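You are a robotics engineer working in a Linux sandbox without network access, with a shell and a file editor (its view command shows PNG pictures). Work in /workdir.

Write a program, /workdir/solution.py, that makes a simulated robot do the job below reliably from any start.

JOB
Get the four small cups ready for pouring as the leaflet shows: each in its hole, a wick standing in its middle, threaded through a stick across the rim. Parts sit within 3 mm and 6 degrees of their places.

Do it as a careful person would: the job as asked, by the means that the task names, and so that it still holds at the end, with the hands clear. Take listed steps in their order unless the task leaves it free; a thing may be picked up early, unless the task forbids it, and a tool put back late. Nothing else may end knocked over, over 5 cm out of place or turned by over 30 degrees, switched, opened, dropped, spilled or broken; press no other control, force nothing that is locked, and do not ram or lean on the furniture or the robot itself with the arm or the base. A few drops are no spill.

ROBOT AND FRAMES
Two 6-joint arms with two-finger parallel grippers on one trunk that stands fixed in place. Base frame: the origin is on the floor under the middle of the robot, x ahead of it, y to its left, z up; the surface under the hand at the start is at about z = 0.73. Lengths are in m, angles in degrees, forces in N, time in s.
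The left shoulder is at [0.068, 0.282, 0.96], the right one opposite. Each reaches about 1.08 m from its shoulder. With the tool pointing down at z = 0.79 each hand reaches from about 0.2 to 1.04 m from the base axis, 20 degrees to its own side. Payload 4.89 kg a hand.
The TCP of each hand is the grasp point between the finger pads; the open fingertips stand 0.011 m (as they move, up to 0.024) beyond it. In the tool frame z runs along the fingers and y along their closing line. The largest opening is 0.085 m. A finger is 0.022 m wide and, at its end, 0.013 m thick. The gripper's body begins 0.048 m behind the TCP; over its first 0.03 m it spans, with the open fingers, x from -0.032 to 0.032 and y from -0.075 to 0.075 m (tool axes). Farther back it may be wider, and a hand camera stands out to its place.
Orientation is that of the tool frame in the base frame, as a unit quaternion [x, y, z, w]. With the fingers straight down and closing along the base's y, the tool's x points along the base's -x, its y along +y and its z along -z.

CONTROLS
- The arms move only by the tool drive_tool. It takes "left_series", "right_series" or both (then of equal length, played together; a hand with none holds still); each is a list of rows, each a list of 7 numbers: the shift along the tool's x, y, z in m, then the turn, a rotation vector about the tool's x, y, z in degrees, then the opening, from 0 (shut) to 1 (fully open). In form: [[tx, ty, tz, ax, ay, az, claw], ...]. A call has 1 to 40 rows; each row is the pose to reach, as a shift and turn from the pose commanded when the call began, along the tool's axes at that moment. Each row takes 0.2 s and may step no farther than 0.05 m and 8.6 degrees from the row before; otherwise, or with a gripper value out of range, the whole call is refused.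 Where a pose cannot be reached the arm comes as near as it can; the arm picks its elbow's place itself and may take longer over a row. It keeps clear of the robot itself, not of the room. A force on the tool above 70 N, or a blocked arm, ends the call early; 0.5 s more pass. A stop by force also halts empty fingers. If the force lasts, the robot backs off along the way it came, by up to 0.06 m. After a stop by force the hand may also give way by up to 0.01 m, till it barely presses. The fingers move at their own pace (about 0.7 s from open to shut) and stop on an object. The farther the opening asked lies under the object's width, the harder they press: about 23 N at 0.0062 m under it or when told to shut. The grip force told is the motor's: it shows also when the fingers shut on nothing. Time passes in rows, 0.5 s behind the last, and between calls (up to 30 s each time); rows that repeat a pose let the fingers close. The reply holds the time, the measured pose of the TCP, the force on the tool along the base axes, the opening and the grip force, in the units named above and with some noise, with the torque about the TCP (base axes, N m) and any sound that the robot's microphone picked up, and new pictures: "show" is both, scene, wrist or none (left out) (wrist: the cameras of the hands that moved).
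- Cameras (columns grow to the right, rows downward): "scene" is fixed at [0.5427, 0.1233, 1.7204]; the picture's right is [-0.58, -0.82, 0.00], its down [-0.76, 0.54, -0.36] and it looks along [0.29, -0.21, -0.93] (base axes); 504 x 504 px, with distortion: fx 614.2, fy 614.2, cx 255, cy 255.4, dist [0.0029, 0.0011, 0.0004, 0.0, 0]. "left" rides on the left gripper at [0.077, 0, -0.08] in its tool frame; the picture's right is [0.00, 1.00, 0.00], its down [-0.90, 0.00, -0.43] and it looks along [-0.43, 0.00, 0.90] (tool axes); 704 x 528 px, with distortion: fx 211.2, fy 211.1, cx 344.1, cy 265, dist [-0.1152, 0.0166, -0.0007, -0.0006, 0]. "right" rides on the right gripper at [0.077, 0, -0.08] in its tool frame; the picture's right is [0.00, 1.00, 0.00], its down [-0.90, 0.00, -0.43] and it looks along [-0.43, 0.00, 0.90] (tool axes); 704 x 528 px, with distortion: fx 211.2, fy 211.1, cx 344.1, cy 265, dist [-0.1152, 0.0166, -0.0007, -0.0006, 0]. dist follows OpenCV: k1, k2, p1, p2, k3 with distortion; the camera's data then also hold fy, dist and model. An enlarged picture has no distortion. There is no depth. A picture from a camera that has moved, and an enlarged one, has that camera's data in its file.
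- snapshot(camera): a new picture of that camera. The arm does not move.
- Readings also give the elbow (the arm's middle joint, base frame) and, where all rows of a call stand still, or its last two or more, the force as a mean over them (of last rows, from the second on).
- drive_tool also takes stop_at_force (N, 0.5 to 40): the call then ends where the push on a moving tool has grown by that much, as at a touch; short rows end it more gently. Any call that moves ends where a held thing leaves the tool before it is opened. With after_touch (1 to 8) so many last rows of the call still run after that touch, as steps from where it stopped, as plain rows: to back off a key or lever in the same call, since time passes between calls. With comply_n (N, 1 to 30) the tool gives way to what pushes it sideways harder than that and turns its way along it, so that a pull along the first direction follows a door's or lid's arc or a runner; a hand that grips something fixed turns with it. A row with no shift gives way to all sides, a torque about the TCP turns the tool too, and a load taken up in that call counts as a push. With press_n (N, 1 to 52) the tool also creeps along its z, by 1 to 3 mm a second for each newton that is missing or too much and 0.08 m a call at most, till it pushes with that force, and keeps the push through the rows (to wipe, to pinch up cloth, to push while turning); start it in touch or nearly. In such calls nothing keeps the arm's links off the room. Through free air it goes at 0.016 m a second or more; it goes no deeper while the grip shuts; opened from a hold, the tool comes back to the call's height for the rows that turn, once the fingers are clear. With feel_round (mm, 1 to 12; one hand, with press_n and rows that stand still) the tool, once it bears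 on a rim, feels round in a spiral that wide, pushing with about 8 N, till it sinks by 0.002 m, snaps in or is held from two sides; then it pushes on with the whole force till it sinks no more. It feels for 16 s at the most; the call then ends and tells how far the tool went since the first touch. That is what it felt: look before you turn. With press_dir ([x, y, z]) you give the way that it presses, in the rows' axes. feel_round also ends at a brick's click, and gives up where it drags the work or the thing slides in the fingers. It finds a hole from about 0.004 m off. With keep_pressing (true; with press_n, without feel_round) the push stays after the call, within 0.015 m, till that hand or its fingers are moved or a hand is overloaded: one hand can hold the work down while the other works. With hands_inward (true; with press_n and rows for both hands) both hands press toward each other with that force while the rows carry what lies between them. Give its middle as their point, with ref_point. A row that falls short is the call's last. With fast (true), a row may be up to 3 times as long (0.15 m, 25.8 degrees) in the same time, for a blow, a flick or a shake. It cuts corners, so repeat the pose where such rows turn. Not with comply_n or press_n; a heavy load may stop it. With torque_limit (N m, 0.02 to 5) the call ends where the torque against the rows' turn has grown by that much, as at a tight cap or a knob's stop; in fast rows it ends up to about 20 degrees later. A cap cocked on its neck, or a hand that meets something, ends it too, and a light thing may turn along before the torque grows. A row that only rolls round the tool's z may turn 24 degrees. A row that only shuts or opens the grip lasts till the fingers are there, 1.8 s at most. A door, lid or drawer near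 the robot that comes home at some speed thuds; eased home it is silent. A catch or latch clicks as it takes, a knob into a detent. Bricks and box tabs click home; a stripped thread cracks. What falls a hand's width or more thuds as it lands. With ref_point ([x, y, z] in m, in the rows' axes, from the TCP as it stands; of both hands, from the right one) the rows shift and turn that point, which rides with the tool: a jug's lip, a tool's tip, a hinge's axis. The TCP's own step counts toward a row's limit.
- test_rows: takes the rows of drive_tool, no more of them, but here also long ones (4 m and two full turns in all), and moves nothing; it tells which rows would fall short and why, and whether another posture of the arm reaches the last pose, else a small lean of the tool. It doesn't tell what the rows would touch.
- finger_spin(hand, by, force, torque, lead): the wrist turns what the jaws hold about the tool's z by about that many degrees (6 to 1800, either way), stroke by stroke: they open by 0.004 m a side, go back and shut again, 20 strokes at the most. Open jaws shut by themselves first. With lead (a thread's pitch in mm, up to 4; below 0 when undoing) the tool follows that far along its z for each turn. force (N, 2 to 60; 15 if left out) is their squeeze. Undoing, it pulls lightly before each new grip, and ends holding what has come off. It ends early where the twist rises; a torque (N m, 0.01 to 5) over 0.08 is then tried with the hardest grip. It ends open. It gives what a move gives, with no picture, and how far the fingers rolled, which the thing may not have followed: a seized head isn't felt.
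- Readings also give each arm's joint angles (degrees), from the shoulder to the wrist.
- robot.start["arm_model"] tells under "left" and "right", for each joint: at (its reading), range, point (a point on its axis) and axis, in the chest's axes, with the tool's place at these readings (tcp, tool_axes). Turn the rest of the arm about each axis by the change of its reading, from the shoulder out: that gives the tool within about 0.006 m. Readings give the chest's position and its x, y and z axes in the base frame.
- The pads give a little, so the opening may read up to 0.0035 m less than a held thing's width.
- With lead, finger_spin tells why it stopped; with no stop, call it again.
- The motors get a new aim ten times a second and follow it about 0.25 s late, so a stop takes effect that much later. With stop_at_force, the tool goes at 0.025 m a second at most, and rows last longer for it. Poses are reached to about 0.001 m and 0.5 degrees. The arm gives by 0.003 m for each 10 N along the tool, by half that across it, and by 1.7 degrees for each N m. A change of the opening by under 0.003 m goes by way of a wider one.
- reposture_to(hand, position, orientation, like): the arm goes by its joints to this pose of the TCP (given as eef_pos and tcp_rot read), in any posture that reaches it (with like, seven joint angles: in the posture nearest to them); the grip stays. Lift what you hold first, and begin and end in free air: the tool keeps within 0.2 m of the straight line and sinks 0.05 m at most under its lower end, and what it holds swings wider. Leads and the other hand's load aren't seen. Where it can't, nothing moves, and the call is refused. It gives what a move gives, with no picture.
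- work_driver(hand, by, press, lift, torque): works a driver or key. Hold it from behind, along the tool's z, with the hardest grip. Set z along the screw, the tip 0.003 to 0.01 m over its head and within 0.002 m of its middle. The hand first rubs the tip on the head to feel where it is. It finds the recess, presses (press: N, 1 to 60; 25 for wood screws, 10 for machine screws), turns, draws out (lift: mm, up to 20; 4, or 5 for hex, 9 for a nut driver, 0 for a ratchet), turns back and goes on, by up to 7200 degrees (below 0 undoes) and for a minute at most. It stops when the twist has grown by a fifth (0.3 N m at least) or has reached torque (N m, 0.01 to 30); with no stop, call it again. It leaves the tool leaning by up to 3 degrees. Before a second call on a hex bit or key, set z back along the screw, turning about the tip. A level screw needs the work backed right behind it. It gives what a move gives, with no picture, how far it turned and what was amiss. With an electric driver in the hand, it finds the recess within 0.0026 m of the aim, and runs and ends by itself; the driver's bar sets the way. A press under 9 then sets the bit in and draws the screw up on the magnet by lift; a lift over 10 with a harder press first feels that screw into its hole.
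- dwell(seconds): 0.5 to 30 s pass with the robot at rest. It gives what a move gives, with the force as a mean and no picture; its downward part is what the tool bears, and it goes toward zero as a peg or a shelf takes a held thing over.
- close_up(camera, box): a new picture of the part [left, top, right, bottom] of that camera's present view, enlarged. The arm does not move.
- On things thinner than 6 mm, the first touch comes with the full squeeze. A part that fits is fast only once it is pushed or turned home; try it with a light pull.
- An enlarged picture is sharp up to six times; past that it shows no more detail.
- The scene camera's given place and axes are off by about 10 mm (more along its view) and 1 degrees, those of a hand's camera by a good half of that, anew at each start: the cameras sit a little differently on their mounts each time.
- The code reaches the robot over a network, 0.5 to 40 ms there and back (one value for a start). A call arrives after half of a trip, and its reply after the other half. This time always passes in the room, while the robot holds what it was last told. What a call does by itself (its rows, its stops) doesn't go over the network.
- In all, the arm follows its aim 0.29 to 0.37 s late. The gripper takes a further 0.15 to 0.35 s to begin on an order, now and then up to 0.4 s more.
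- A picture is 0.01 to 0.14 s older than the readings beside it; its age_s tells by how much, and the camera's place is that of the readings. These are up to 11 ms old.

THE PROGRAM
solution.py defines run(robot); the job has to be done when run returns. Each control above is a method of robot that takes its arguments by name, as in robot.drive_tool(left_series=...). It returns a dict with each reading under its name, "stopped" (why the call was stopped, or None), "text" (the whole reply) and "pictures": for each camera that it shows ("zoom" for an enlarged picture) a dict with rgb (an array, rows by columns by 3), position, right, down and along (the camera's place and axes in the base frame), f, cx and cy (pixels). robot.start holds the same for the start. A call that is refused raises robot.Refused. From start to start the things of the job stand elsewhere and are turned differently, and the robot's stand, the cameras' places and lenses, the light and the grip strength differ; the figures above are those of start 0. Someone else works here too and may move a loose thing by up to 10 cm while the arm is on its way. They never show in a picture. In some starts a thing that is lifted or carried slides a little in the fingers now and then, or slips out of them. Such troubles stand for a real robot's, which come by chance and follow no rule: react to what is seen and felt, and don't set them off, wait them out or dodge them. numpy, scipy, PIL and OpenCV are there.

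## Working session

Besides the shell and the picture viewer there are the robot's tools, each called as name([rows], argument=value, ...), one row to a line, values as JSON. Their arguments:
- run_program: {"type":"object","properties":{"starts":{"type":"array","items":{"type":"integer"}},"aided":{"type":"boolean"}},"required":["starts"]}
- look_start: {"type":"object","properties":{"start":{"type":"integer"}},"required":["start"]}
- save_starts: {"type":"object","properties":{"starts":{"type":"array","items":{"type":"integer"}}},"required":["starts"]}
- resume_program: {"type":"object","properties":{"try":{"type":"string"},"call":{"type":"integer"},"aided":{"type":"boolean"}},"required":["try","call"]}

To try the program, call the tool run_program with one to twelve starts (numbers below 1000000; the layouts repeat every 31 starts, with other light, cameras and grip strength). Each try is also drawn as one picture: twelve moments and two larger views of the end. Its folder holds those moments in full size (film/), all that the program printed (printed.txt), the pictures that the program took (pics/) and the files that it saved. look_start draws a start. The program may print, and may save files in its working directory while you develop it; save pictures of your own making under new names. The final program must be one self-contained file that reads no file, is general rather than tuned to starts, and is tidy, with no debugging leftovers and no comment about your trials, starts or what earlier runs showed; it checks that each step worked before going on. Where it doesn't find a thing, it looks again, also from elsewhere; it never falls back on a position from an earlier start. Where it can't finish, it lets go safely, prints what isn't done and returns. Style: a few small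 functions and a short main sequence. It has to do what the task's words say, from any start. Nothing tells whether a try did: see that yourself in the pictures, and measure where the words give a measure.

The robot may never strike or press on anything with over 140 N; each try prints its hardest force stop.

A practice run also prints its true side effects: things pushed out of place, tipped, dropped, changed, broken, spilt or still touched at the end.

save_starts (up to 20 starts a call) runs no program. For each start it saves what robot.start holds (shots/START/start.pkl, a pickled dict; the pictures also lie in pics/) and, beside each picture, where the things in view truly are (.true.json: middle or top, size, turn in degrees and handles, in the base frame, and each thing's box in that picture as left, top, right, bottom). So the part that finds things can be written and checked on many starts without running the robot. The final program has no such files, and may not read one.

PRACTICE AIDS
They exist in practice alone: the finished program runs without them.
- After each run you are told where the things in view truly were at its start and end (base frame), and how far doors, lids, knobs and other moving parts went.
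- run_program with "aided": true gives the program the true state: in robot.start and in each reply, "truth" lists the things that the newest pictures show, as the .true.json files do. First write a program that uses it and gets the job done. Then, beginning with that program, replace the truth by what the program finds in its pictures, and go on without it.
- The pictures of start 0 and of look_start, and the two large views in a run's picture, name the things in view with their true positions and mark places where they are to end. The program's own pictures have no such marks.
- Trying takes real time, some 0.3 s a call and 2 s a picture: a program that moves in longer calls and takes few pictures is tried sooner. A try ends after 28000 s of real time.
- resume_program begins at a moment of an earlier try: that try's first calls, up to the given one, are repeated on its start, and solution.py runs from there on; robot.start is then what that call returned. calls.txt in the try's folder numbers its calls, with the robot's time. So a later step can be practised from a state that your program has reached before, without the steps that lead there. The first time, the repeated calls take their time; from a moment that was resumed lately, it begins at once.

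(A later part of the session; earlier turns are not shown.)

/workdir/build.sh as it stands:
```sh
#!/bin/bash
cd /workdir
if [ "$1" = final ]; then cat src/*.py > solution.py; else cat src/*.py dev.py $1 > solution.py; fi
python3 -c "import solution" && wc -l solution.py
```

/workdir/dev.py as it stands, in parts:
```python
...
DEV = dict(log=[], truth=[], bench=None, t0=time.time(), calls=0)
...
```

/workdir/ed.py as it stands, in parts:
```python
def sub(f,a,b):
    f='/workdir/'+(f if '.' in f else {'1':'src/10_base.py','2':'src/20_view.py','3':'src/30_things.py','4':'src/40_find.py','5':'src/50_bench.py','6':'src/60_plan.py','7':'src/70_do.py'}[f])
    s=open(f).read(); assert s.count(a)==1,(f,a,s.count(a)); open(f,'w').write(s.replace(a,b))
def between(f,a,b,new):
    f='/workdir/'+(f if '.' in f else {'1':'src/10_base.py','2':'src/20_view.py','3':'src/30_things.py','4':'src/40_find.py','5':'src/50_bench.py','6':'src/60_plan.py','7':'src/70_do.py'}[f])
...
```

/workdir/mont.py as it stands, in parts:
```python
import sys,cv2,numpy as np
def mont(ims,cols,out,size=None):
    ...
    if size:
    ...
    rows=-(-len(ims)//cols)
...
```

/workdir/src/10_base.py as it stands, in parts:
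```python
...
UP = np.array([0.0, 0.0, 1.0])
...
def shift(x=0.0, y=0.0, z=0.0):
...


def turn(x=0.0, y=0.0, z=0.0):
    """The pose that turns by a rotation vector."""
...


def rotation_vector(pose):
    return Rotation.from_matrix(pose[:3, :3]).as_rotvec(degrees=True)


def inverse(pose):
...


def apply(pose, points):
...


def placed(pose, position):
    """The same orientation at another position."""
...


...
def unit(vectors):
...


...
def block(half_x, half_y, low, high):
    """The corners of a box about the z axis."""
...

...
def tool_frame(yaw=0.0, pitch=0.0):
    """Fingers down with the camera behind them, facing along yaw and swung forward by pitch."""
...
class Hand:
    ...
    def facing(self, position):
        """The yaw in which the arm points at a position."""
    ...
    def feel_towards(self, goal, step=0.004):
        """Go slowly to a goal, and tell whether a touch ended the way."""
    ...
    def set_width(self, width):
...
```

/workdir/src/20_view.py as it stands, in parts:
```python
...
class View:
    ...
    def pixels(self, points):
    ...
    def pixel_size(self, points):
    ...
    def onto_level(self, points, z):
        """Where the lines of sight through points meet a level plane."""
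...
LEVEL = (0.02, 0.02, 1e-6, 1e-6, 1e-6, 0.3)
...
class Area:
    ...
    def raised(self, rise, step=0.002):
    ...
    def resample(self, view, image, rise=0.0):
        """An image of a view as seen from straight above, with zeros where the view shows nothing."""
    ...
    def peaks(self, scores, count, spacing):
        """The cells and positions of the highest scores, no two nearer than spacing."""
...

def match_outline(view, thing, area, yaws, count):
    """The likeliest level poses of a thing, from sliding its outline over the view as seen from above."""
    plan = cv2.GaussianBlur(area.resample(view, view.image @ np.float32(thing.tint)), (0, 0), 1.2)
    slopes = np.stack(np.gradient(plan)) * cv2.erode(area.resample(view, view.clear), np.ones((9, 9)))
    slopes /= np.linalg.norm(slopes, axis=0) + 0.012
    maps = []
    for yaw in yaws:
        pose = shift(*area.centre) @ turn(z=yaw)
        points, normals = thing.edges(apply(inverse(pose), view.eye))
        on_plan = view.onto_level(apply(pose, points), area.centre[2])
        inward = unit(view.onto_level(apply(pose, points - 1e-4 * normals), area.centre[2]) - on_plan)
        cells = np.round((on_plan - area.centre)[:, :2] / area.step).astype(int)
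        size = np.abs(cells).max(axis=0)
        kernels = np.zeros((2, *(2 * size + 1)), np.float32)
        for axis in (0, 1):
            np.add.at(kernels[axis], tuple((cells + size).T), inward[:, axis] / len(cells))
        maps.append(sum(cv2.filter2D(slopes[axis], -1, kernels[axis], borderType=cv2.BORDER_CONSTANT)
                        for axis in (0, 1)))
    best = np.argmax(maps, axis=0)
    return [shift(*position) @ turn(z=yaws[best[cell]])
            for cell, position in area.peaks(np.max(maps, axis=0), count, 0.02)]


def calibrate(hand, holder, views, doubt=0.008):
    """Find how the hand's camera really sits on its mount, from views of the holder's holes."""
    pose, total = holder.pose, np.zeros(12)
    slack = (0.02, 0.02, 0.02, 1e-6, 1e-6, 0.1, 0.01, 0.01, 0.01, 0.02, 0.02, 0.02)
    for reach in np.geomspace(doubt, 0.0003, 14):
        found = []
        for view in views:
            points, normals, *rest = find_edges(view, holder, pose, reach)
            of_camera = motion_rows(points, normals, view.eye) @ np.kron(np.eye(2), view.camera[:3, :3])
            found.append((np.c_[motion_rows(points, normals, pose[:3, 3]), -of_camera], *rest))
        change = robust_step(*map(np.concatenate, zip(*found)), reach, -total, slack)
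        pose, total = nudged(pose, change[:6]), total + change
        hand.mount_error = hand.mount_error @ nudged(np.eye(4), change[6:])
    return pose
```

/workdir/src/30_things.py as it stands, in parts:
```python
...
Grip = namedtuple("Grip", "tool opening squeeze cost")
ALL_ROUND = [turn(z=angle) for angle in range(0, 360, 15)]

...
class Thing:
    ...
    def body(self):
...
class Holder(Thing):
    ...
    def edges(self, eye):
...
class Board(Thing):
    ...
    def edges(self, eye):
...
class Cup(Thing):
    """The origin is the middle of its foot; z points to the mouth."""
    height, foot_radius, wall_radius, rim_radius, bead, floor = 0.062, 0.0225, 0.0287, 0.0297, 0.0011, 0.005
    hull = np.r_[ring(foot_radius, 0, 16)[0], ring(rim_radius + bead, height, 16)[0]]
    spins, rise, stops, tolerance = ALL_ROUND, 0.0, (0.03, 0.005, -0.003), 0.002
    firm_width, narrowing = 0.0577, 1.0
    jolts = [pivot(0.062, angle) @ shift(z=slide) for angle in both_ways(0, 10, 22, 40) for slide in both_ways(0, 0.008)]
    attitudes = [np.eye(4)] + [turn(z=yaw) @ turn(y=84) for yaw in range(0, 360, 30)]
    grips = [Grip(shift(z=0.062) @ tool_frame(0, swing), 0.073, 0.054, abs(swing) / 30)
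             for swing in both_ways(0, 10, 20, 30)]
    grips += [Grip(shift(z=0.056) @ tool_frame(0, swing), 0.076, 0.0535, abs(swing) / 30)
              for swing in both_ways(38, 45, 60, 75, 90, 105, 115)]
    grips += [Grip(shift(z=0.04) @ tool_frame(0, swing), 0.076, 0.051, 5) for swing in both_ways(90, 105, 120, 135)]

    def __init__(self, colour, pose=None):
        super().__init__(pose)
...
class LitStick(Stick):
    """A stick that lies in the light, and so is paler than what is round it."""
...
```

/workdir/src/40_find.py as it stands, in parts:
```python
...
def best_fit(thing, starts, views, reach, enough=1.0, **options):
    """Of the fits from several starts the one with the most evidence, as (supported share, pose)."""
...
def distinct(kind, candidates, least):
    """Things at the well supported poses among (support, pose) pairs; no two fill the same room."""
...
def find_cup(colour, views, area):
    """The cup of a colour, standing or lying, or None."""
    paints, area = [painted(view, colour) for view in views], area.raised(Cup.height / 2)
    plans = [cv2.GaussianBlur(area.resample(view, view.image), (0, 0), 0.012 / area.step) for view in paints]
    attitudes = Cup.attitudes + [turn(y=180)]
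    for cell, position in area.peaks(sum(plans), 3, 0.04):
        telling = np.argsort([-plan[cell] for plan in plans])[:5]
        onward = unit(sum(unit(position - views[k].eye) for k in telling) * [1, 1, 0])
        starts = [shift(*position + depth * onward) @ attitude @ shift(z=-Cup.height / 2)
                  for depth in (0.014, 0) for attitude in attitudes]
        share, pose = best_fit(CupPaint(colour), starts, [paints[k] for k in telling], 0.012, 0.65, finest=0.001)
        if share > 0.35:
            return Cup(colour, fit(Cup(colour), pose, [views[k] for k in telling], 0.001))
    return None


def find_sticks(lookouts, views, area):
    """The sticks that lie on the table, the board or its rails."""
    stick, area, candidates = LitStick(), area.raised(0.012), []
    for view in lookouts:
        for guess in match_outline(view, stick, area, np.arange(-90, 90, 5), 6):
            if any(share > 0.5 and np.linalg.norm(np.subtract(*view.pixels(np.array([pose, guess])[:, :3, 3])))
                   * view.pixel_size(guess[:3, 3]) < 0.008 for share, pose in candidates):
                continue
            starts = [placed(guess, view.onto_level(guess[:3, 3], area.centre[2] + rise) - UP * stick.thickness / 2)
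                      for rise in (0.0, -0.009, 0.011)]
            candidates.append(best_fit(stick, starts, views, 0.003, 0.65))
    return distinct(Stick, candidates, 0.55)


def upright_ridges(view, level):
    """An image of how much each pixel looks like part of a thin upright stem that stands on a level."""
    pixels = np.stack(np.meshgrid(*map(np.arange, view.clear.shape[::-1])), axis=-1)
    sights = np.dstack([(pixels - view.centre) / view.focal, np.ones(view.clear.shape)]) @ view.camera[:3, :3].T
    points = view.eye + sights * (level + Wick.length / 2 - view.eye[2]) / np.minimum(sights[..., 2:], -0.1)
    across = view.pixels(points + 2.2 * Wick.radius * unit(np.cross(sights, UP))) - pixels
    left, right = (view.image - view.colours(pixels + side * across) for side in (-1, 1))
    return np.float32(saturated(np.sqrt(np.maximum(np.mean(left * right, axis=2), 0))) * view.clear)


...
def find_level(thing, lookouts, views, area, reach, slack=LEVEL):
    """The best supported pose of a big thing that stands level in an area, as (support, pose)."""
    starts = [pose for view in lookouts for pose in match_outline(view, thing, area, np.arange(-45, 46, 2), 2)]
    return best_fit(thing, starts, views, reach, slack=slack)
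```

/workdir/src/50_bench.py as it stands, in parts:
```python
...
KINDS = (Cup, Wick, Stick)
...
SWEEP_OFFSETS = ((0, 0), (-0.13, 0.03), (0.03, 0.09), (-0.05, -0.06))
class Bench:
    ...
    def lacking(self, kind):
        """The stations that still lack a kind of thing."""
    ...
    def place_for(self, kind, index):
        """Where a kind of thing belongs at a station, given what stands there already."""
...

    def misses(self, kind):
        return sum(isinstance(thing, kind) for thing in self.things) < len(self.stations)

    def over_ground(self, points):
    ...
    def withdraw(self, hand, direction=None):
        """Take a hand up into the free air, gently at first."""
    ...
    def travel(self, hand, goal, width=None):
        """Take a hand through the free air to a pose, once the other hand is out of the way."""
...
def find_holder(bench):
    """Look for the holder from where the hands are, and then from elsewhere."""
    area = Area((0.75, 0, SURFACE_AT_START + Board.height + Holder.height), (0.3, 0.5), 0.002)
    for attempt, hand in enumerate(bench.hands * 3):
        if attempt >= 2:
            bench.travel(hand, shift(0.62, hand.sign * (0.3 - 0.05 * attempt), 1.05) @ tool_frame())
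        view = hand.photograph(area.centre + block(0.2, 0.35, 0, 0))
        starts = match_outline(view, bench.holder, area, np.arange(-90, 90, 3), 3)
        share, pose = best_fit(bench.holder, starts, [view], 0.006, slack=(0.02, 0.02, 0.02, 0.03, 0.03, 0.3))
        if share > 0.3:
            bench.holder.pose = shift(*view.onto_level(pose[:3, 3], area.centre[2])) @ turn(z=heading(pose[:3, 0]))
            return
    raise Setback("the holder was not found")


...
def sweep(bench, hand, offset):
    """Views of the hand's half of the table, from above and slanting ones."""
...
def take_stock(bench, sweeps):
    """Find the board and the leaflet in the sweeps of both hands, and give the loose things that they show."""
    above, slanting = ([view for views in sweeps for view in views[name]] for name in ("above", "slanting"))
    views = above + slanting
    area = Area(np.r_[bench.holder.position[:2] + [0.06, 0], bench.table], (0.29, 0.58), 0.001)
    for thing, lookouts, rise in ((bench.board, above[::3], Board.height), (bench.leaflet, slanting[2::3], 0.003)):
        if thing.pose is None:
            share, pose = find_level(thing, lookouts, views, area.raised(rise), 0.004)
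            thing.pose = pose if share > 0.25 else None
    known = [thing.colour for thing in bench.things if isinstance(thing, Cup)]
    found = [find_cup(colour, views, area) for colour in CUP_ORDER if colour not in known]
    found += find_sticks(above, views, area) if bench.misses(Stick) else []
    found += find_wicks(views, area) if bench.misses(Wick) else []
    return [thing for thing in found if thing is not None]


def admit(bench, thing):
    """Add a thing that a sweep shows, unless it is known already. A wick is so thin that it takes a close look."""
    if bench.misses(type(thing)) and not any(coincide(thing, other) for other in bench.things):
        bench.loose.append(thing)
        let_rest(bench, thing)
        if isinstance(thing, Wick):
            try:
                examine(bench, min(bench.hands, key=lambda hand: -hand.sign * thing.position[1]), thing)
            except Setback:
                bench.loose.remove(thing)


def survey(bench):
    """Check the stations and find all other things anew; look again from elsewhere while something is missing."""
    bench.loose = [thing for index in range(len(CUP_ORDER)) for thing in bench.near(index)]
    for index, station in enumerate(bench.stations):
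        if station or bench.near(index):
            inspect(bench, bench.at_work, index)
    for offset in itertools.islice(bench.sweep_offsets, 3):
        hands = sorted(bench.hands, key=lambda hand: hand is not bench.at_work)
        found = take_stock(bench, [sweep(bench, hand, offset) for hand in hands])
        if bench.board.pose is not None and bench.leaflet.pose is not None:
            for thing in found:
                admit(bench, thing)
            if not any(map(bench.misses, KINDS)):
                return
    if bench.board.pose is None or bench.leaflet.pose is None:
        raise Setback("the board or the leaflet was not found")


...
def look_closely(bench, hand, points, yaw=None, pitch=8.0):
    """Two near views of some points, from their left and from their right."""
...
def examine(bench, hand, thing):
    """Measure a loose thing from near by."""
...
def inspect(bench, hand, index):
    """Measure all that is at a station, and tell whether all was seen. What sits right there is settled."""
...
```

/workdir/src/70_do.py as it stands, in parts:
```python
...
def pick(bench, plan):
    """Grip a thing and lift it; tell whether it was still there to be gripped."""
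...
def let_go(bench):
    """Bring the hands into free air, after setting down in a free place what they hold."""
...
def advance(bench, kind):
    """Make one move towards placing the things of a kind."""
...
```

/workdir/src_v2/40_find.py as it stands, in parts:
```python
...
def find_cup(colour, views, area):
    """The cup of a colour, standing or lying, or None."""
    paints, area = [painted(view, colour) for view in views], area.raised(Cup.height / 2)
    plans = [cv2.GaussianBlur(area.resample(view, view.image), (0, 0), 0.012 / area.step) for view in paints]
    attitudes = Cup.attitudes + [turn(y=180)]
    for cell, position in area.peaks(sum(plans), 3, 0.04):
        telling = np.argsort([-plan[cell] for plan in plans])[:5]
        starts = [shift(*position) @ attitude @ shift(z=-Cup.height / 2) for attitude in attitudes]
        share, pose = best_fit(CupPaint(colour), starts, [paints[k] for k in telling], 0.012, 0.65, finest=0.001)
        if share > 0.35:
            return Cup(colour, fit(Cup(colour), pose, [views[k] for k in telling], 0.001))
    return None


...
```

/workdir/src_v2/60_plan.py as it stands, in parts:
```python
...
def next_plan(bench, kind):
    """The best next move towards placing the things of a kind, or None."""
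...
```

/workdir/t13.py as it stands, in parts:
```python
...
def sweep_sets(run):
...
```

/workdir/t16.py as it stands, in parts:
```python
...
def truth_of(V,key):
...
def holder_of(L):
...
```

```bash
cd /workdir && cat t16.py dv.py tp.py | head -150; grep -h "see.* stick" runs/01[13]*/printed.txt | awk '{for(i=1;i<=NF;i++) if($i=="True"||$i=="False"){n=split($(i+1),a,"/"); print ($2=="held"?"held":"free"), $i, a[n]}}' | sort | uniq -c | awk '$4<0.72' | head -50
```

```text
from t13 import *
import dv
def truth_of(V,key):
    T={}
    for v in V:
        for t in v.e['truth']:
            if key in t['name']: T[tuple(np.round(t['centre'],2))]=t
    out=[]
    for t in T.values():
        if not any(np.linalg.norm(np.subtract(t['centre'],u['centre']))<0.004 for u in out): out.append(t)
    return out
def holder_of(L):
    return [P for e in L.L for n,P,w in e.get('fits',[]) if n=='Holder'][0]
if __name__=='__main__':
  what=sys.argv[1]
  for run in sys.argv[2:]:
    run,*ks=run.split(':');L,S=sweep_sets(run);H=holder_of(L)
    for k,V in S:
        if ks and str(k) not in ks: continue
        above=V[:3]+V[6:9];views=above+V[3:6]+V[9:12]
        area = Area(np.r_[H[:2,3] + [0.06, 0], H[2,3]-0.037], (0.29, 0.58), 0.001);s='';t0=time.time()
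        if 'c' in what:
            T=[t for t in truth_of(V,'paper cup')]
            for col in CUP_ORDER:
                c=find_cup(col,views,area)
                s+=' %s:%s'%(col[0],'NONE' if c is None else '%.0f'%(1000*min(np.linalg.norm(apply(c.pose,.031*UP)-t['centre']) for t in T)))
        if 's' in what:
            T=[t for t in truth_of(V,'stick') if t['centre'][2]<0.8]
            if not T: continue
            F=find_sticks(above,views,area)
            for t in T:
                d=min([np.linalg.norm(f.position-t['centre']) for f in F],default=1)
                s+=' ok' if d<0.004 else ' MISS(%s y%d t%d d%.0f)'%(t['centre'],t['yaw'],t['tilt'],d*1000)
            s+=''.join(' GHOST(%s)'%pp(f.pose) for f in F if min(np.linalg.norm(f.position-t['centre']) for t in truth_of(V,'stick'))>0.004)
        print(run,k,s,'%.0fs'%(time.time()-t0),flush=True)
import glob,pickle,time,sys
exec(compile(''.join(open(f).read() for f in sorted(glob.glob('/workdir/src/*.py'))),'src','exec'))
from mont import mont
np.set_printoptions(precision=2,suppress=True,linewidth=170)
class FH:
    def __init__(s,side): s.side=side;s.sign=np.sign(SHOULDERS[side][1]);s.mount_error=np.eye(4);s.calibrated=True;s.width=0.085;s.load=None
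    reaches=Hand.reaches;facing=Hand.facing
class Log:
    def __init__(s,run):
        s.L=pickle.load(open(glob.glob(f'/workdir/runs/{run}/log.pkl')[0],'rb'));s.hands={k:FH(k) for k in('left','right')}
        for e in s.L: s.hands[e['side']].mount_error=e['mount']
    def __len__(s): return len(s.L)
    def __getitem__(s,k):
        if isinstance(k,slice): return [s[i] for i in range(*k.indices(len(s.L)))]
        e=s.L[k];h=s.hands[e['side']];h.width=e['width'];p=dict(e['pic']);p['rgb']=cv2.imdecode(p['jpg'],1)
        v=View(p,h,e['tool']);v.e=e;v.rgb=p['rgb'];v.index=k;return v
def fits(v):
    out=[]
    for n,P,w in v.e.get('fits',[]):
        t=Cup('blue',P) if n=='Cup' else globals()[n](P);t.narrowing=w;out.append(t)
    return out
def draw(v,things=None,s=1,crop=False,mask=True):
    things=fits(v) if things is None else things
    im=cv2.resize(v.rgb[:,:,::-1],None,fx=s,fy=s,interpolation=cv2.INTER_CUBIC).copy();A=[]
    if mask:
        for c in cv2.findContours(v.clear,cv2.RETR_LIST,cv2.CHAIN_APPROX_SIMPLE)[0]: cv2.polylines(im,[(c*s).astype(np.int32)],True,(255,255,0),1)
    for t in things:
        P=apply(t.pose,t.edges(apply(inverse(t.pose),v.eye))[0]);U=(v.pixels(P)+.5)*s-.5;A.append(U)
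        for u in U:
            if abs(u).max()<1e4: cv2.circle(im,tuple(int(round(a*16)) for a in u),18,(255,0,0),-1,cv2.LINE_AA,4)
    if crop and A:
        A=np.vstack(A);a=np.clip(A.min(0)-25,0,None).astype(int);b=np.clip(A.max(0)+25,30,None).astype(int);c=im[a[1]:b[1],a[0]:b[0]]
        if c.size: im=c.copy()
    cv2.putText(im,str(v.index),(5,25),0,0.9,(255,0,255),2)
    return im
def pp(T): return '%.1f %.1f %.1f yaw %.2f tilt %.1f'%(*T[:3,3]*1000,heading(T[:3,0]),angle_between(T[:3,2],UP))
def bench_of(L):
    b=Bench.__new__(Bench);b.hands=list(L.hands.values());b.holder,b.board,b.leaflet=Holder(),Board(),Leaflet();b.loose=[];b.stations=[{} for _ in range(4)];b.at_work=None
    c=[t['centre'] for e in L.L for t in e['truth'] if 'holder' in t['name']]
    if c: b.holder.pose=shift(*c[0][:2],0.767)
    return b
def sweeps(L,k,k2=None):
    k2=k+9 if k2 is None else k2
    return [dict(above=L[a:a+3],slanting=L[a+3:a+6]) for a in(k,k2)]
if __name__=='__main__':
    L=Log(sys.argv[1]);ks=[int(k) for a in sys.argv[4:] for k in (range(*map(int,a.split(':'))) if ':' in a else [a])]
    mont([draw(L[k]) for k in ks],int(sys.argv[2]),'/workdir/v/a.png',int(sys.argv[3]))
from dv import *
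import json
def layout(i,seed=0):
    T={}
    for c in ['scene','left','right']:
        for t in json.load(open(f'shots/{i}/pics/000_{c}.true.json'))['things']: T[(t['name'],tuple(t['centre']))]=t
    T=list(T.values())
    b=Bench.__new__(Bench);b.hands=[FH('left'),FH('right')];b.stations=[{} for _ in range(4)];b.at_work=None;b.loose=[]
    h=[t for t in T if 'holder' in t['name']][0]['centre']
    b.holder=Holder(shift(*h[:2],0.767));b.board=Board(shift(h[0]+0.048,h[1]-0.015,0.739))
    l=[t for t in T if 'leaflet' in t['name']]
    b.leaflet=Leaflet(shift(h[0]+0.235,h[1]+0.02,0.733)) if not l else Leaflet(shift(*l[0]['centre'][:2],0.733)@turn(z=l[0]['yaw']+90)@shift(x=-0.0943))
    cols=list(np.random.RandomState(i+seed).permutation(CUP_ORDER))
    for t in T:
        if 'paper cup' in t['name']: th=Cup(str(cols.pop()));c=0.031
        elif 'wick' in t['name']: th=Wick();c=0.045
        elif 'stick' in t['name']: th=Stick();c=0
        else: continue
        P=[shift(*t['centre'])@turn(*t['tilt']*np.array([np.cos(a),np.sin(a),0]))@turn(z=t['yaw'])@shift(z=-c) for a in np.radians(np.arange(0,360,3))]
        def score(p):
            B=apply(p,th.hull);s=abs(B[:,2].min()-t['foot_top_z'][0])+abs(B[:,2].max()-t['foot_top_z'][1]) if 'foot_top_z' in t and c==0 else 0
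            return s+2*max(-b.over_ground(B),0)+abs(np.ptp(B[:,2])-t['size'][2])*(c==0)*0
        th.pose=min(P,key=score);th.examined=True;th.t=t;let_rest(b,th);b.loose.append(th)
    return b
def play(i,b=None):
    b=b or layout(i);out=[];t0=time.time()
    n=[sum(isinstance(t,k) for t in b.loose) for k in KINDS]
    for k,m in zip(KINDS,n):
        for _ in range(12):
            if 4-len(b.lacking(k))>=min(m,4-len(b.lacking(KINDS[max(KINDS.index(k)-1,0)])) if k is not Cup else m): break
            if k is not Cup:
                for j in b.lacking(KINDS[KINDS.index(k)-1]):
                    kk=KINDS[KINDS.index(k)-1];x=Cup(CUP_ORDER[j]) if kk is Cup else Wick();x.pose=b.place_for(kk,j);b.stations[j][kk]=x
            p=next_plan(b,k)
            if p is None: out.append('NONE(%s)'%[(pp(t.pose)) for t in b.loose if isinstance(t,k)]);break
            if isinstance(p,Drag):
                w=(p.end-p.start)[:3,3];s=p.thing;out.append('DRAG(%s t%d %s %.0f)'%(p.hand.side[0],angle_between(s.pose[:3,2],UP),(w[:2]*1000).round(),wrapped(heading(p.goal[:3,0])-heading(s.pose[:3,0]))))
                s.pose=p.goal;continue
            p.thing.pose=p.goal;let_rest(b,p.thing) if p.station is None else 0
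            out.append('%s%s%s:%.1f'%(type(p.thing).__name__[0],p.hand.side[0],'REL(%s)'%pp(p.goal) if p.station is None else p.station,p.cost))
            if p.station is not None: b.loose.remove(p.thing);b.stations[p.station][k]=p.thing
    print(i,n,'%.0fs'%(time.time()-t0),' '.join(out),flush=True)
if __name__=='__main__':
    for i in map(int,sys.argv[1:]): play(i)
      1 free False 0.35
      1 held True 0.40
      1 held True 0.69
```

```bash
cd /workdir && cp -r src src_v3 && cat > e1.py <<'EOF'
from ed import *
sub('4','''        onward = unit(sum(unit(position - views[k].eye) for k in telling) * [1, 1, 0])
        starts = [shift(*position + depth * onward) @ attitude @ shift(z=-Cup.height / 2)
                  for depth in (0.014, 0) for attitude in attitudes]
''','''        starts = [shift(*position) @ attitude @ shift(z=-Cup.height / 2) for attitude in attitudes]
''')
sub('4','if share > 0.35:','if share > 0.22:')
between('2','def match_outline(','def calibrate','''def match_outline(view, thing, area, attitudes, count):
    """The likeliest poses of a thing, from sliding its outline over the view as seen from above."""
    plan = cv2.GaussianBlur(area.resample(view, view.image @ np.float32(thing.tint)), (0, 0), 1.2)
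    slopes = np.stack(np.gradient(plan)) * cv2.erode(area.resample(view, view.clear), np.ones((9, 9)))
    slopes /= np.linalg.norm(slopes, axis=0) + 0.012
    maps = []
    for attitude in attitudes:
        pose = shift(*area.centre) @ attitude
        points, normals = thing.edges(apply(inverse(pose), view.eye))
        on_plan = view.onto_level(apply(pose, points), area.centre[2])
        inward = unit(view.onto_level(apply(pose, points - 1e-4 * normals), area.centre[2]) - on_plan)
        cells = np.round((on_plan - area.centre)[:, :2] / area.step).astype(int)
        size = np.abs(cells).max(axis=0)
        kernels = np.zeros((2, *(2 * size + 1)), np.float32)
        for axis in (0, 1):
            np.add.at(kernels[axis], tuple((cells + size).T), inward[:, axis] / len(cells))
        maps.append(sum(cv2.filter2D(slopes[axis], -1, kernels[axis], borderType=cv2.BORDER_CONSTANT)
                        for axis in (0, 1)))
    best = np.argmax(maps, axis=0)
    return [shift(*position) @ attitudes[best[cell]]
            for cell, position in area.peaks(np.max(maps, axis=0), count, 0.02)]


''')
sub('1','''def rotation_vector(pose):''','''def yaws(*bounds):
    """The turns about z through a range of angles."""
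    return [turn(z=angle) for angle in np.arange(*bounds)]


def rotation_vector(pose):''')
sub('3','ALL_ROUND = [turn(z=angle) for angle in range(0, 360, 15)]','ALL_ROUND = yaws(0, 360, 15)')
sub('3','[turn(z=yaw) @ turn(y=84) for yaw in range(0, 360, 30)]','[yaw @ turn(y=84) for yaw in yaws(0, 360, 30)]')
sub('4','np.arange(-45, 46, 2)','yaws(-45, 46, 2)')
sub('5','np.arange(-90, 90, 3)','yaws(-90, 90, 3)')
sub('4','np.arange(-90, 90, 5)','yaws(-90, 90, 5)')
EOF
python3 e1.py && sed -n 1,30p t13.py && cat > t17.py <<'EOF'
from t16 import *
L,S=sweep_sets('013_start4');H=holder_of(L)
print([k for k,V in S])
ims=[]
for k,V in S[:1]+S[-1:]:
    T=[t for t in truth_of(V,'stick') if t['tilt']>25]
    print(k,T)
    for t in T:
        for v in V:
            u=v.pixels(np.array(t['centre']));r=0.07/v.pixel_size(np.array(t['centre']))
            if 0<u[0]<v.rgb.shape[1] and 0<u[1]<v.rgb.shape[0]:
                ims.append(cv2.resize(cv2.getRectSubPix(v.rgb[:,:,::-1].copy(),(int(2*r),int(2*r)),tuple(map(float,u))),(300,300),interpolation=cv2.INTER_CUBIC))
mont(ims,5,'v/a.png',300)
EOF
python3 t17.py
```

```text
from dv import *
import re
def sweep_sets(run):
    L=Log(run);out=[]
    for l in open(f'runs/{run}/printed.txt'):
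        m=re.match(r'  stock .* views (\d+)',l)
        if m: k=int(m[1]);out.append((k,L[k:k+12]))
    return L,out
if __name__=='__main__':
  _d=distinct
  for run in sys.argv[1:]:
    L,S=sweep_sets(run);b=bench_of(L)
    for k,V in S[:4]:
        T=[t for v in V for t in v.e['truth'] if 'wick' in t['name']]
        area = Area(np.r_[b.holder.position[:2] + [0.06, 0], 0.73], (0.29, 0.58), 0.001)
        C=[]
        def distinct(kind,c,least): C.extend(c);return _d(kind,c,least)
        import dv;dv.distinct=distinct;t0=time.time();find_wicks(V,area)
        s=''
        for sh,P in C:
            if P is None: continue
            d=min(np.linalg.norm(P[:2,3]-t['centre'][:2]) for t in T)
            s+=' %s%.2f'%('*' if d<0.004 else '',sh)+('(%d,%d)'%tuple(P[:2,3]*1000) if d>=0.004 and sh>0.4 else '')
        n=len({(round(t['centre'][0],2),round(t['centre'][1],2)) for t in T if t['centre'][2]<0.79})
        print(run,k,n,s,'%.0fs'%(time.time()-t0),flush=True)
[10, 30, 42, 57, 77, 89, 140, 158, 204, 216, 228, 262, 274, 286]
10 [{'name': 'drilled craft stick', 'centre': [0.946, -0.321, 0.737], 'size': [0.1, 0.018, 0.003], 'yaw': 89.0, 'tilt': 37, 'foot_top_z': [0.73, 0.743]}]
286 [{'name': 'drilled craft stick', 'centre': [0.808, -0.196, 0.74], 'size': [0.1, 0.018, 0.003], 'yaw': -148.0, 'tilt': 180, 'foot_top_z': [0.739, 0.742]}, {'name': 'drilled craft stick', 'centre': [0.946, -0.321, 0.736], 'size': [0.1, 0.018, 0.003], 'yaw': 90.0, 'tilt': 36, 'foot_top_z': [0.73, 0.743]}]
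```

View /workdir/v/a.png

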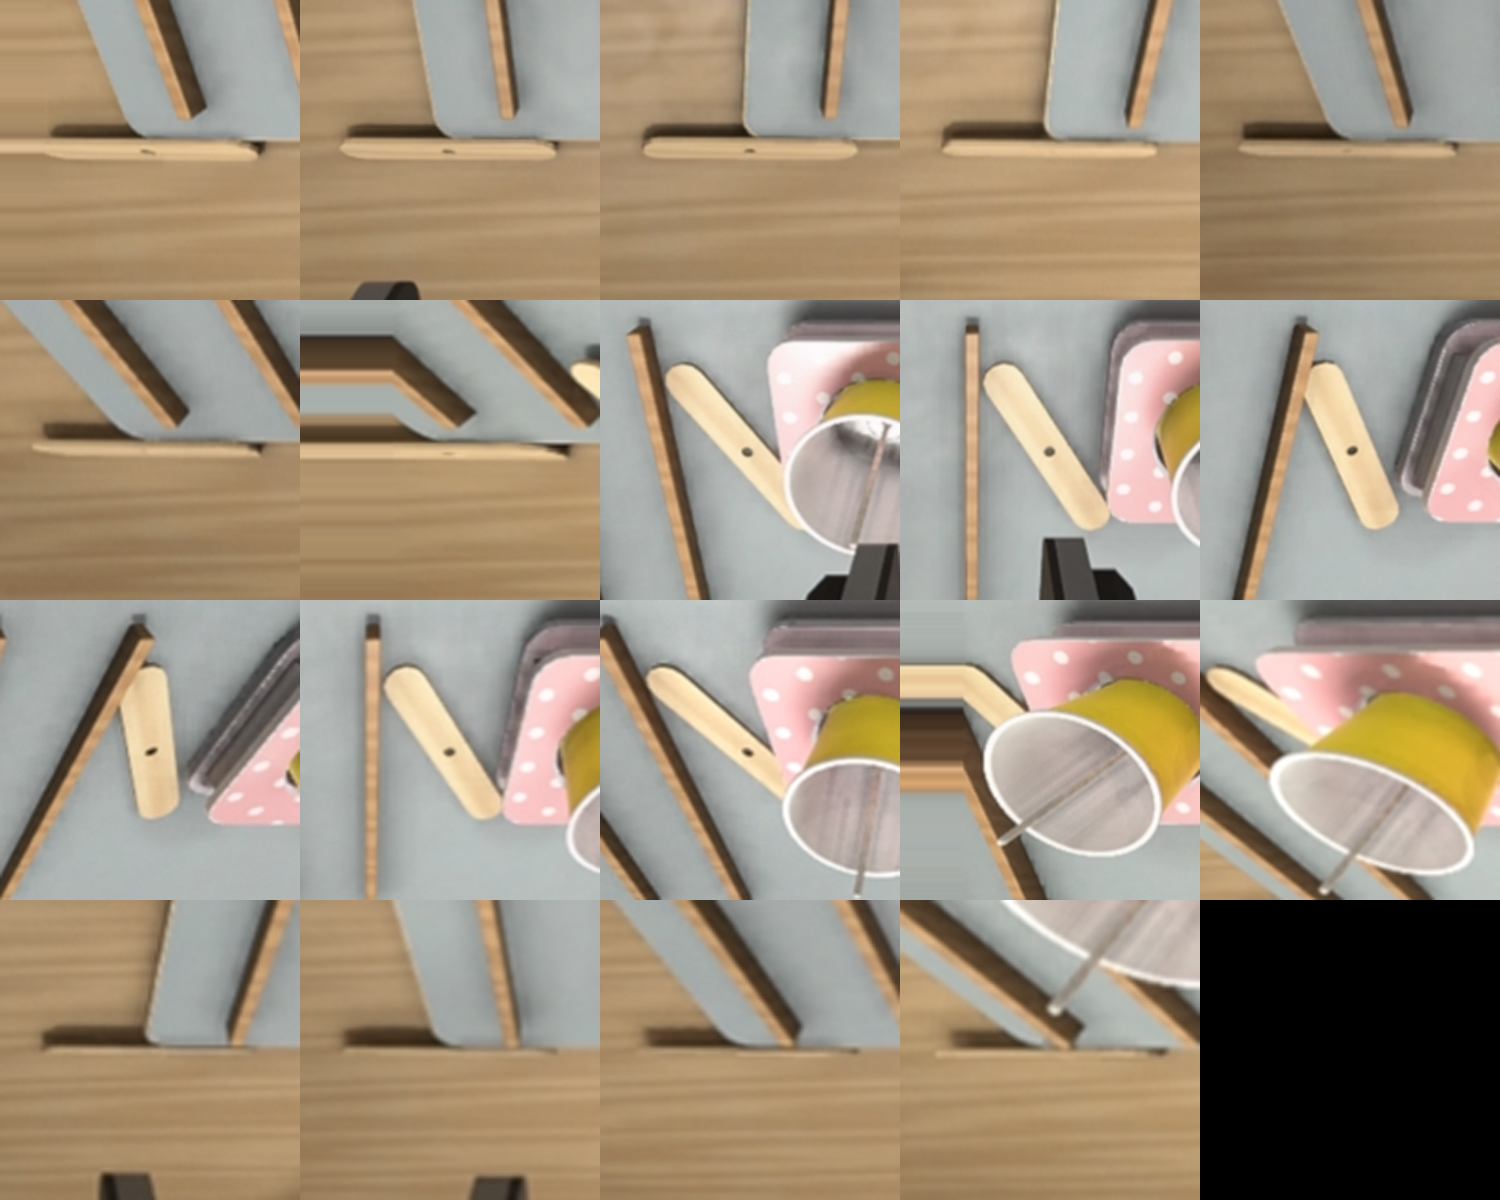

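```bash
cd /workdir && cat > e2.py <<'EOF'
from ed import *
between('4','def find_sticks(','def upright_ridges','''def triangulate(thing, guesses, views, found, rises):
    """Check the guesses that single views give in all the views, at several heights; found gets (support, pose)."""
    for view, guess in guesses:
        share, guess = best_fit(thing, [guess], [view], 0.003, finest=0.001, slack=LEVEL)
        known = any(other > 0.5 and np.linalg.norm(np.subtract(*view.pixels(np.array([pose, guess])[:, :3, 3])))
                    * view.pixel_size(guess[:3, 3]) < 0.008 for other, pose in found)
        if share > 0.35 and not known:
            starts = [placed(guess, view.onto_level(guess[:3, 3], guess[2, 3] + rise)) for rise in rises]
            found.append(best_fit(thing, starts, views, 0.003, 0.65))
    return found


def find_sticks(views, area):
    """The sticks that lie on the table, the board or its rails, or lean on the board's edge."""
    stick, area, found = LitStick(), area.raised(0.01), []
    for attitudes, count in ((yaws(-90, 90, 5), 6), ([yaw @ turn(x=35) for yaw in yaws(0, 360, 6)], 3)):
        guesses = [(view, guess) for view in views for guess in match_outline(view, stick, area, attitudes, count)]
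        triangulate(stick, guesses, views, found, (0.0, -0.008, 0.012))
    return distinct(Stick, found, 0.55)


''')
sub('5','find_sticks(above, views, area)','find_sticks(views, area)')
sub('t16.py','find_sticks(above,views,area)','find_sticks(views,area)')
sub('t16.py',"s+=' ok' if d<0.004","s+=' ok%.2f'%max(sh for sh,P in FOUND if P is not None and np.linalg.norm(P[:3,3]-t['centre'])<0.004) if d<0.004")
sub('t16.py',"def holder_of","""_d=dv.distinct;FOUND=[]
def _dd(kind,c,least): FOUND[:]=c;return _d(kind,c,least)
dv.distinct=_dd
def holder_of""")
EOF
python3 e2.py; (python3 t16.py s 013_start4:10:30:42:204:216:228:262:274:286 > o1.txt 2>&1 &  python3 t16.py s 013_start2 011_start0 > o2.txt 2>&1; wait); cat o1.txt o2.txt
```

```text
Still running in the background as job /tmp/bash_jobs.1000/7329749ccc80 (pid 4269).
```

```bash
cd /workdir && cat o1.txt o2.txt; top -bn1 | head -12; env | grep -i thread
```

```text
013_start4 10  ok0.85 ok0.88 ok0.76 ok0.63 81s
013_start4 30  ok0.84 ok0.87 ok0.66 MISS([0.946, -0.321, 0.737] y89 t37 d113) GHOST(734.2 -128.0 727.3 yaw 89.66 tilt 54.6) 67s
013_start4 42  ok0.89 ok0.87 ok0.83 ok0.68 71s
013_start4 204  ok0.73 ok0.85 ok0.87 ok0.60 67s
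013_start4 216  ok0.77 ok0.90 ok0.86 MISS([0.946, -0.321, 0.737] y90 t36 d113) 55s
013_start4 228  ok0.85 ok0.88 ok0.87 ok0.67 60s
013_start4 262  ok0.80 ok0.57 ok0.65 60s
013_start4 274  ok0.82 ok0.69 ok0.65 54s
013_start4 286  ok0.77 ok0.67 MISS([0.946, -0.321, 0.736] y90 t36 d186) GHOST(733.8 -122.8 728.3 yaw 89.75 tilt 55.5) 55s
013_start2 10  ok0.77 ok0.78 ok0.90 ok0.88 81s
013_start2 51  ok0.76 ok0.90 ok0.89 ok0.89 GHOST(869.6 -275.8 742.1 yaw -90.37 tilt 4.2) GHOST(683.8 -0.9 727.7 yaw 90.21 tilt 56.9) GHOST(683.6 123.4 728.4 yaw 90.47 tilt 57.8) GHOST(683.6 -93.9 728.4 yaw 89.65 tilt 58.0) 78s
013_start2 71  MISS([0.635, -0.249, 0.732] y-85 t0 d128) ok0.78 ok0.84 ok0.86 68s
013_start2 163  ok0.69 68s
011_start0 9  ok0.91 ok0.86 ok0.91 ok0.76 50s
011_start0 44  ok0.88 ok0.85 ok0.90 ok0.91 65s
011_start0 60  ok0.90 ok0.84 ok0.88 ok0.89 GHOST(732.9 -0.8 729.4 yaw 89.16 tilt 58.2) GHOST(732.8 119.2 729.5 yaw 89.80 tilt 57.1) GHOST(732.9 -102.5 729.1 yaw 90.37 tilt 58.8) 68s
top - 11:43:52 up  4:36,  0 users,  load average: 0.98, 1.62, 1.33
Tasks: 73 total, 1 running, 72 sleep, 0 d-sleep, 0 stopped, 0 zombie
%Cpu(s):  0.0 us,  2.4 sy,  0.0 ni, 97.6 id,  0.0 wa,  0.0 hi,  0.0 si,  0.0 st 
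MiB Mem :   3987.3 total,   3616.3 free,    351.5 used,    242.7 buff/cache     
MiB Swap:      0.0 total,      0.0 free,      0.0 used.   3635.7 avail Mem 

  PID USER      PR  NI    VIRT    RES    SHR S  %CPU  %MEM     TIME+ COMMAND
    1 root      10 -10   68040  13892   9992 S   0.0   0.3   1:10.23 process_a+
    2 root      20   0       0      0      0 S   0.0   0.0   0:00.00 kthreadd
    3 root      20   0       0      0      0 S   0.0   0.0   0:00.00 pool_work+
    4 root       0 -20       0      0      0 I   0.0   0.0   0:00.00 kworker/R+
    5 root       0 -20       0      0      0 I   0.0   0.0   0:00.00 kworker/R+
```

```bash
cd /workdir && python3 -m cProfile -s tottime t16.py s 013_start2:71 2>&1 | head -32; python3 -c "
import cv2,numpy;print(cv2.getNumThreads(),cv2.__version__,numpy.__version__)"
```

```text
013_start2 71  MISS([0.635, -0.249, 0.732] y-85 t0 d128) ok0.78 ok0.84 ok0.86 54s
         9312225 function calls (9297464 primitive calls) in 58.340 seconds

   Ordered by: internal time

   ncalls  tottime  percall  cumtime  percall filename:lineno(function)
     2304   27.436    0.012   27.436    0.012 {filter2D}
    23172    4.331    0.000   20.815    0.001 src:363(find_edges)
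    51094    1.423    0.000    4.489    0.000 numeric.py:1556(cross)
    20246    1.393    0.000    1.393    0.000 {remap}
    10255    1.320    0.000    1.320    0.000 {method 'argmax' of 'numpy.ndarray' objects}
    78945    1.236    0.000    2.478    0.000 _linalg.py:557(inv)
   306580    1.057    0.000    1.608    0.000 numeric.py:1420(normalize_axis_tuple)
    26831    1.041    0.000    1.390    0.000 _index_tricks_impl.py:344(__getitem__)
   105207    1.023    0.000    1.023    0.000 src:49(apply)
    38449    0.753    0.000    0.753    0.000 {method 'reduce' of 'numpy.ufunc' objects}
   153290    0.748    0.000    2.707    0.000 numeric.py:1482(moveaxis)
    44174    0.743    0.000    2.765    0.000 src:320(pixels)
    23172    0.677    0.000    2.852    0.000 src:338(sees)
    24332    0.662    0.000    2.064    0.000 src:89(ring)
       48    0.657    0.014    0.657    0.014 {imdecode}
       48    0.631    0.013    0.631    0.013 {method 'partition' of 'numpy.ndarray' objects}
     2446    0.595    0.000    1.037    0.000 src:395(robust_step)
    24324    0.569    0.000    5.589    0.000 src:505(rim_edges)
       72    0.548    0.008    0.548    0.008 {GaussianBlur}
    86388    0.473    0.000    0.473    0.000 src:308(camera)
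   247631    0.447    0.000    0.447    0.000 {method 'astype' of 'numpy.ndarray' objects}
     1152    0.384    0.000   27.848    0.024 {built-in method builtins.sum}
    33775    0.330    0.000    0.330    0.000 _methods.py:98(_clip)
      216    0.326    0.002    1.564    0.007 fromnumeric.py:41(_wrapit)
    26018    0.278    0.000    0.564    0.000 _linalg.py:2623(norm)
    10412    0.272    0.000    0.391    0.000 function_base.py:26(linspace)
2 4.12.0 2.3.5
```

```bash
cd /workdir && cat > e3.py <<'EOF'
from ed import *
between('4','def triangulate(','def upright_ridges','''def check_guess(thing, guess, view, views, found, rises):
    """The fits in all views that a guess from one view leads to at several heights, unless it is among those found."""
    share, guess = best_fit(thing, [guess], [view], 0.003, finest=0.001, slack=LEVEL)
    known = any(other > 0.5 and np.linalg.norm(np.subtract(*view.pixels(np.array([pose, guess])[:, :3, 3])))
                < 0.008 / view.pixel_size(guess[:3, 3]) for other, pose in found)
    starts = [placed(guess, view.onto_level(guess[:3, 3], guess[2, 3] + rise)) for rise in rises]
    return [] if share < 0.35 or known else [best_fit(thing, starts, views, 0.003, 0.65)]


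def find_sticks(views, area, wanted):
    """The sticks that lie on the table, the board or its rails, or lean on the board's edge."""
    stick, found = LitStick(), []
    level, rolled = yaws(-90, 90, 5), [yaw @ turn(x=35) for yaw in yaws(0, 360, 6)]
    for attitudes, view in itertools.product((level, rolled), views):
        for guess in match_outline(view, stick, area.raised(0.01), attitudes, 5):
            found += check_guess(stick, guess, view, views, found, (0.0, -0.008, 0.012))
        if len(distinct(Stick, found, 0.72)) >= wanted:
            break
    return [thing for thing in distinct(Stick, found, 0.55) if thing.body[:, 2].min() > area.centre[2] - 0.005]


''')
sub('5','''    def misses(self, kind):
        return sum(isinstance(thing, kind) for thing in self.things) < len(self.stations)
''','''    def missing(self, kind):
        """How many things of a kind are not accounted for."""
        return len(self.stations) - sum(isinstance(thing, kind) for thing in self.things)
''')
sub('5','''find_sticks(views, area) if bench.misses(Stick) else []''','''find_sticks(views, area, bench.missing(Stick)) if bench.missing(Stick) else []''')
sub('5','if bench.misses(Wick)','if bench.missing(Wick)')
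sub('5','if bench.misses(type(thing))','if bench.missing(type(thing))')
sub('5','map(bench.misses, KINDS)','map(bench.missing, KINDS)')
sub('t16.py','find_sticks(views,area)','find_sticks(views,area,len(T))')
sub('t16.py',"def _dd(kind,c,least): FOUND[:]=c;return _d(kind,c,least)","def _dd(kind,c,least): FOUND[:]=c;return _d(kind,c,least)\ncv2.setNumThreads(1)")
EOF
python3 e3.py; (python3 t16.py s 013_start4:10:30:204:262 013_start3 013_start5 > o1.txt 2>&1 &  python3 t16.py s 013_start2 011_start0 011_start19 > o2.txt 2>&1; wait); cat o1.txt o2.txt
```

```text
013_start4 10  ok0.85 ok0.88 ok0.76 ok0.63 61s
013_start4 30  ok0.84 ok0.87 ok0.66 MISS([0.946, -0.321, 0.737] y89 t37 d113) 53s
013_start4 204  ok0.73 ok0.85 ok0.87 ok0.60 86s
013_start4 262  ok0.79 ok0.57 ok0.65 57s
013_start3 9  ok0.84 ok0.79 ok0.81 ok0.86 3s
013_start5 9  ok0.88 ok0.87 ok0.88 ok0.88 4s
013_start5 63  ok0.85 ok0.89 ok0.89 ok0.89 15s
013_start5 83  ok0.86 ok0.87 ok0.89 ok0.92 9s
013_start5 113  ok0.93 ok0.86 ok0.87 ok0.90 11s
013_start5 129  ok0.87 ok0.86 ok0.90 ok0.91 13s
013_start2 10  ok0.77 ok0.78 ok0.90 ok0.88 3s
013_start2 51  ok0.76 ok0.90 ok0.89 ok0.89 12s
013_start2 71  MISS([0.635, -0.249, 0.732] y-85 t0 d128) ok0.78 ok0.84 ok0.86 56s
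013_start2 163  ok0.69 73s
011_start0 9  ok0.91 ok0.86 ok0.91 ok0.76 5s
011_start0 44  ok0.88 ok0.85 ok0.90 ok0.91 21s
011_start0 60  ok0.90 ok0.84 ok0.88 ok0.89 20s
011_start19 9  ok0.84 ok0.84 ok0.82 ok0.87 4s
011_start19 45  ok0.79 ok0.85 ok0.82 ok0.86 3s
011_start19 63  ok0.83 ok0.83 ok0.88 ok0.89 32s
011_start19 140  ok0.86 ok0.85 ok0.84 7s
011_start19 179  ok0.83 9s
011_start19 199  ok0.86 2s
```

```bash
cd /workdir && cat > x_drop.py <<'EOF'


def drop_wicks(bench):
    H = bench.holder.position
    spots = [(H + [0.1, 0.1, 0.1], 20), (H + [-0.13, -0.1, 0.1], -20), (bench.place_for(Cup, 1)[:3, 3] + [0.008, 0.008, 0.165], 12), (H + [0.02, -0.083, 0.16], 0)]
    for spot, tilt in spots:
        while True:
            plan = next_plan(bench, Wick)
            if not plan.thing.examined: examine(bench, plan.hand, plan.thing)
            elif pick(bench, plan): break
        hand = plan.hand
        tool = placed(tool_frame(hand.facing(spot)) @ turn(x=tilt), spot)
        bench.travel(hand, bench.raised(tool, hand.outline, UP))
        if spot[2] > 0.9 or True: hand.feel_towards(tool)
        hand.load = None
        hand.set_width(0.03)
        bench.withdraw(hand)

def _work(bench):
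    survey(bench)
    while bench.lacking(Cup):
        try: advance(bench, Cup)
        except Setback as s:
            print('Looking again', s); let_go(bench); survey(bench)
    drop_wicks(bench)
    for offset in SWEEP_OFFSETS[:3]:
        S = [sweep(bench, hand, offset) for hand in sorted(bench.hands, key=lambda hand: hand is not bench.at_work)]
        print('  stock 0s views', S[0]['above'][0].index, 'call', DEV['calls'])
    T = {tuple(np.round(t['centre'], 2)): t for t in DEV['truth'] if 'wick' in t['name']}
    for t in T.values():
        c = np.array(t['centre']); h = bench.hands[int(c[1] < 0)]
        V = look_closely(bench, h, c + block(0.045, 0.045, -0.005, 0.005))
        print('close', [v.index for v in V], t)
    for k in range(4): inspect(bench, bench.at_work, k)
    print('end call', DEV['calls'])
work = _work
EOF
./build.sh x_drop.py
```

```text
1657 solution.py
```

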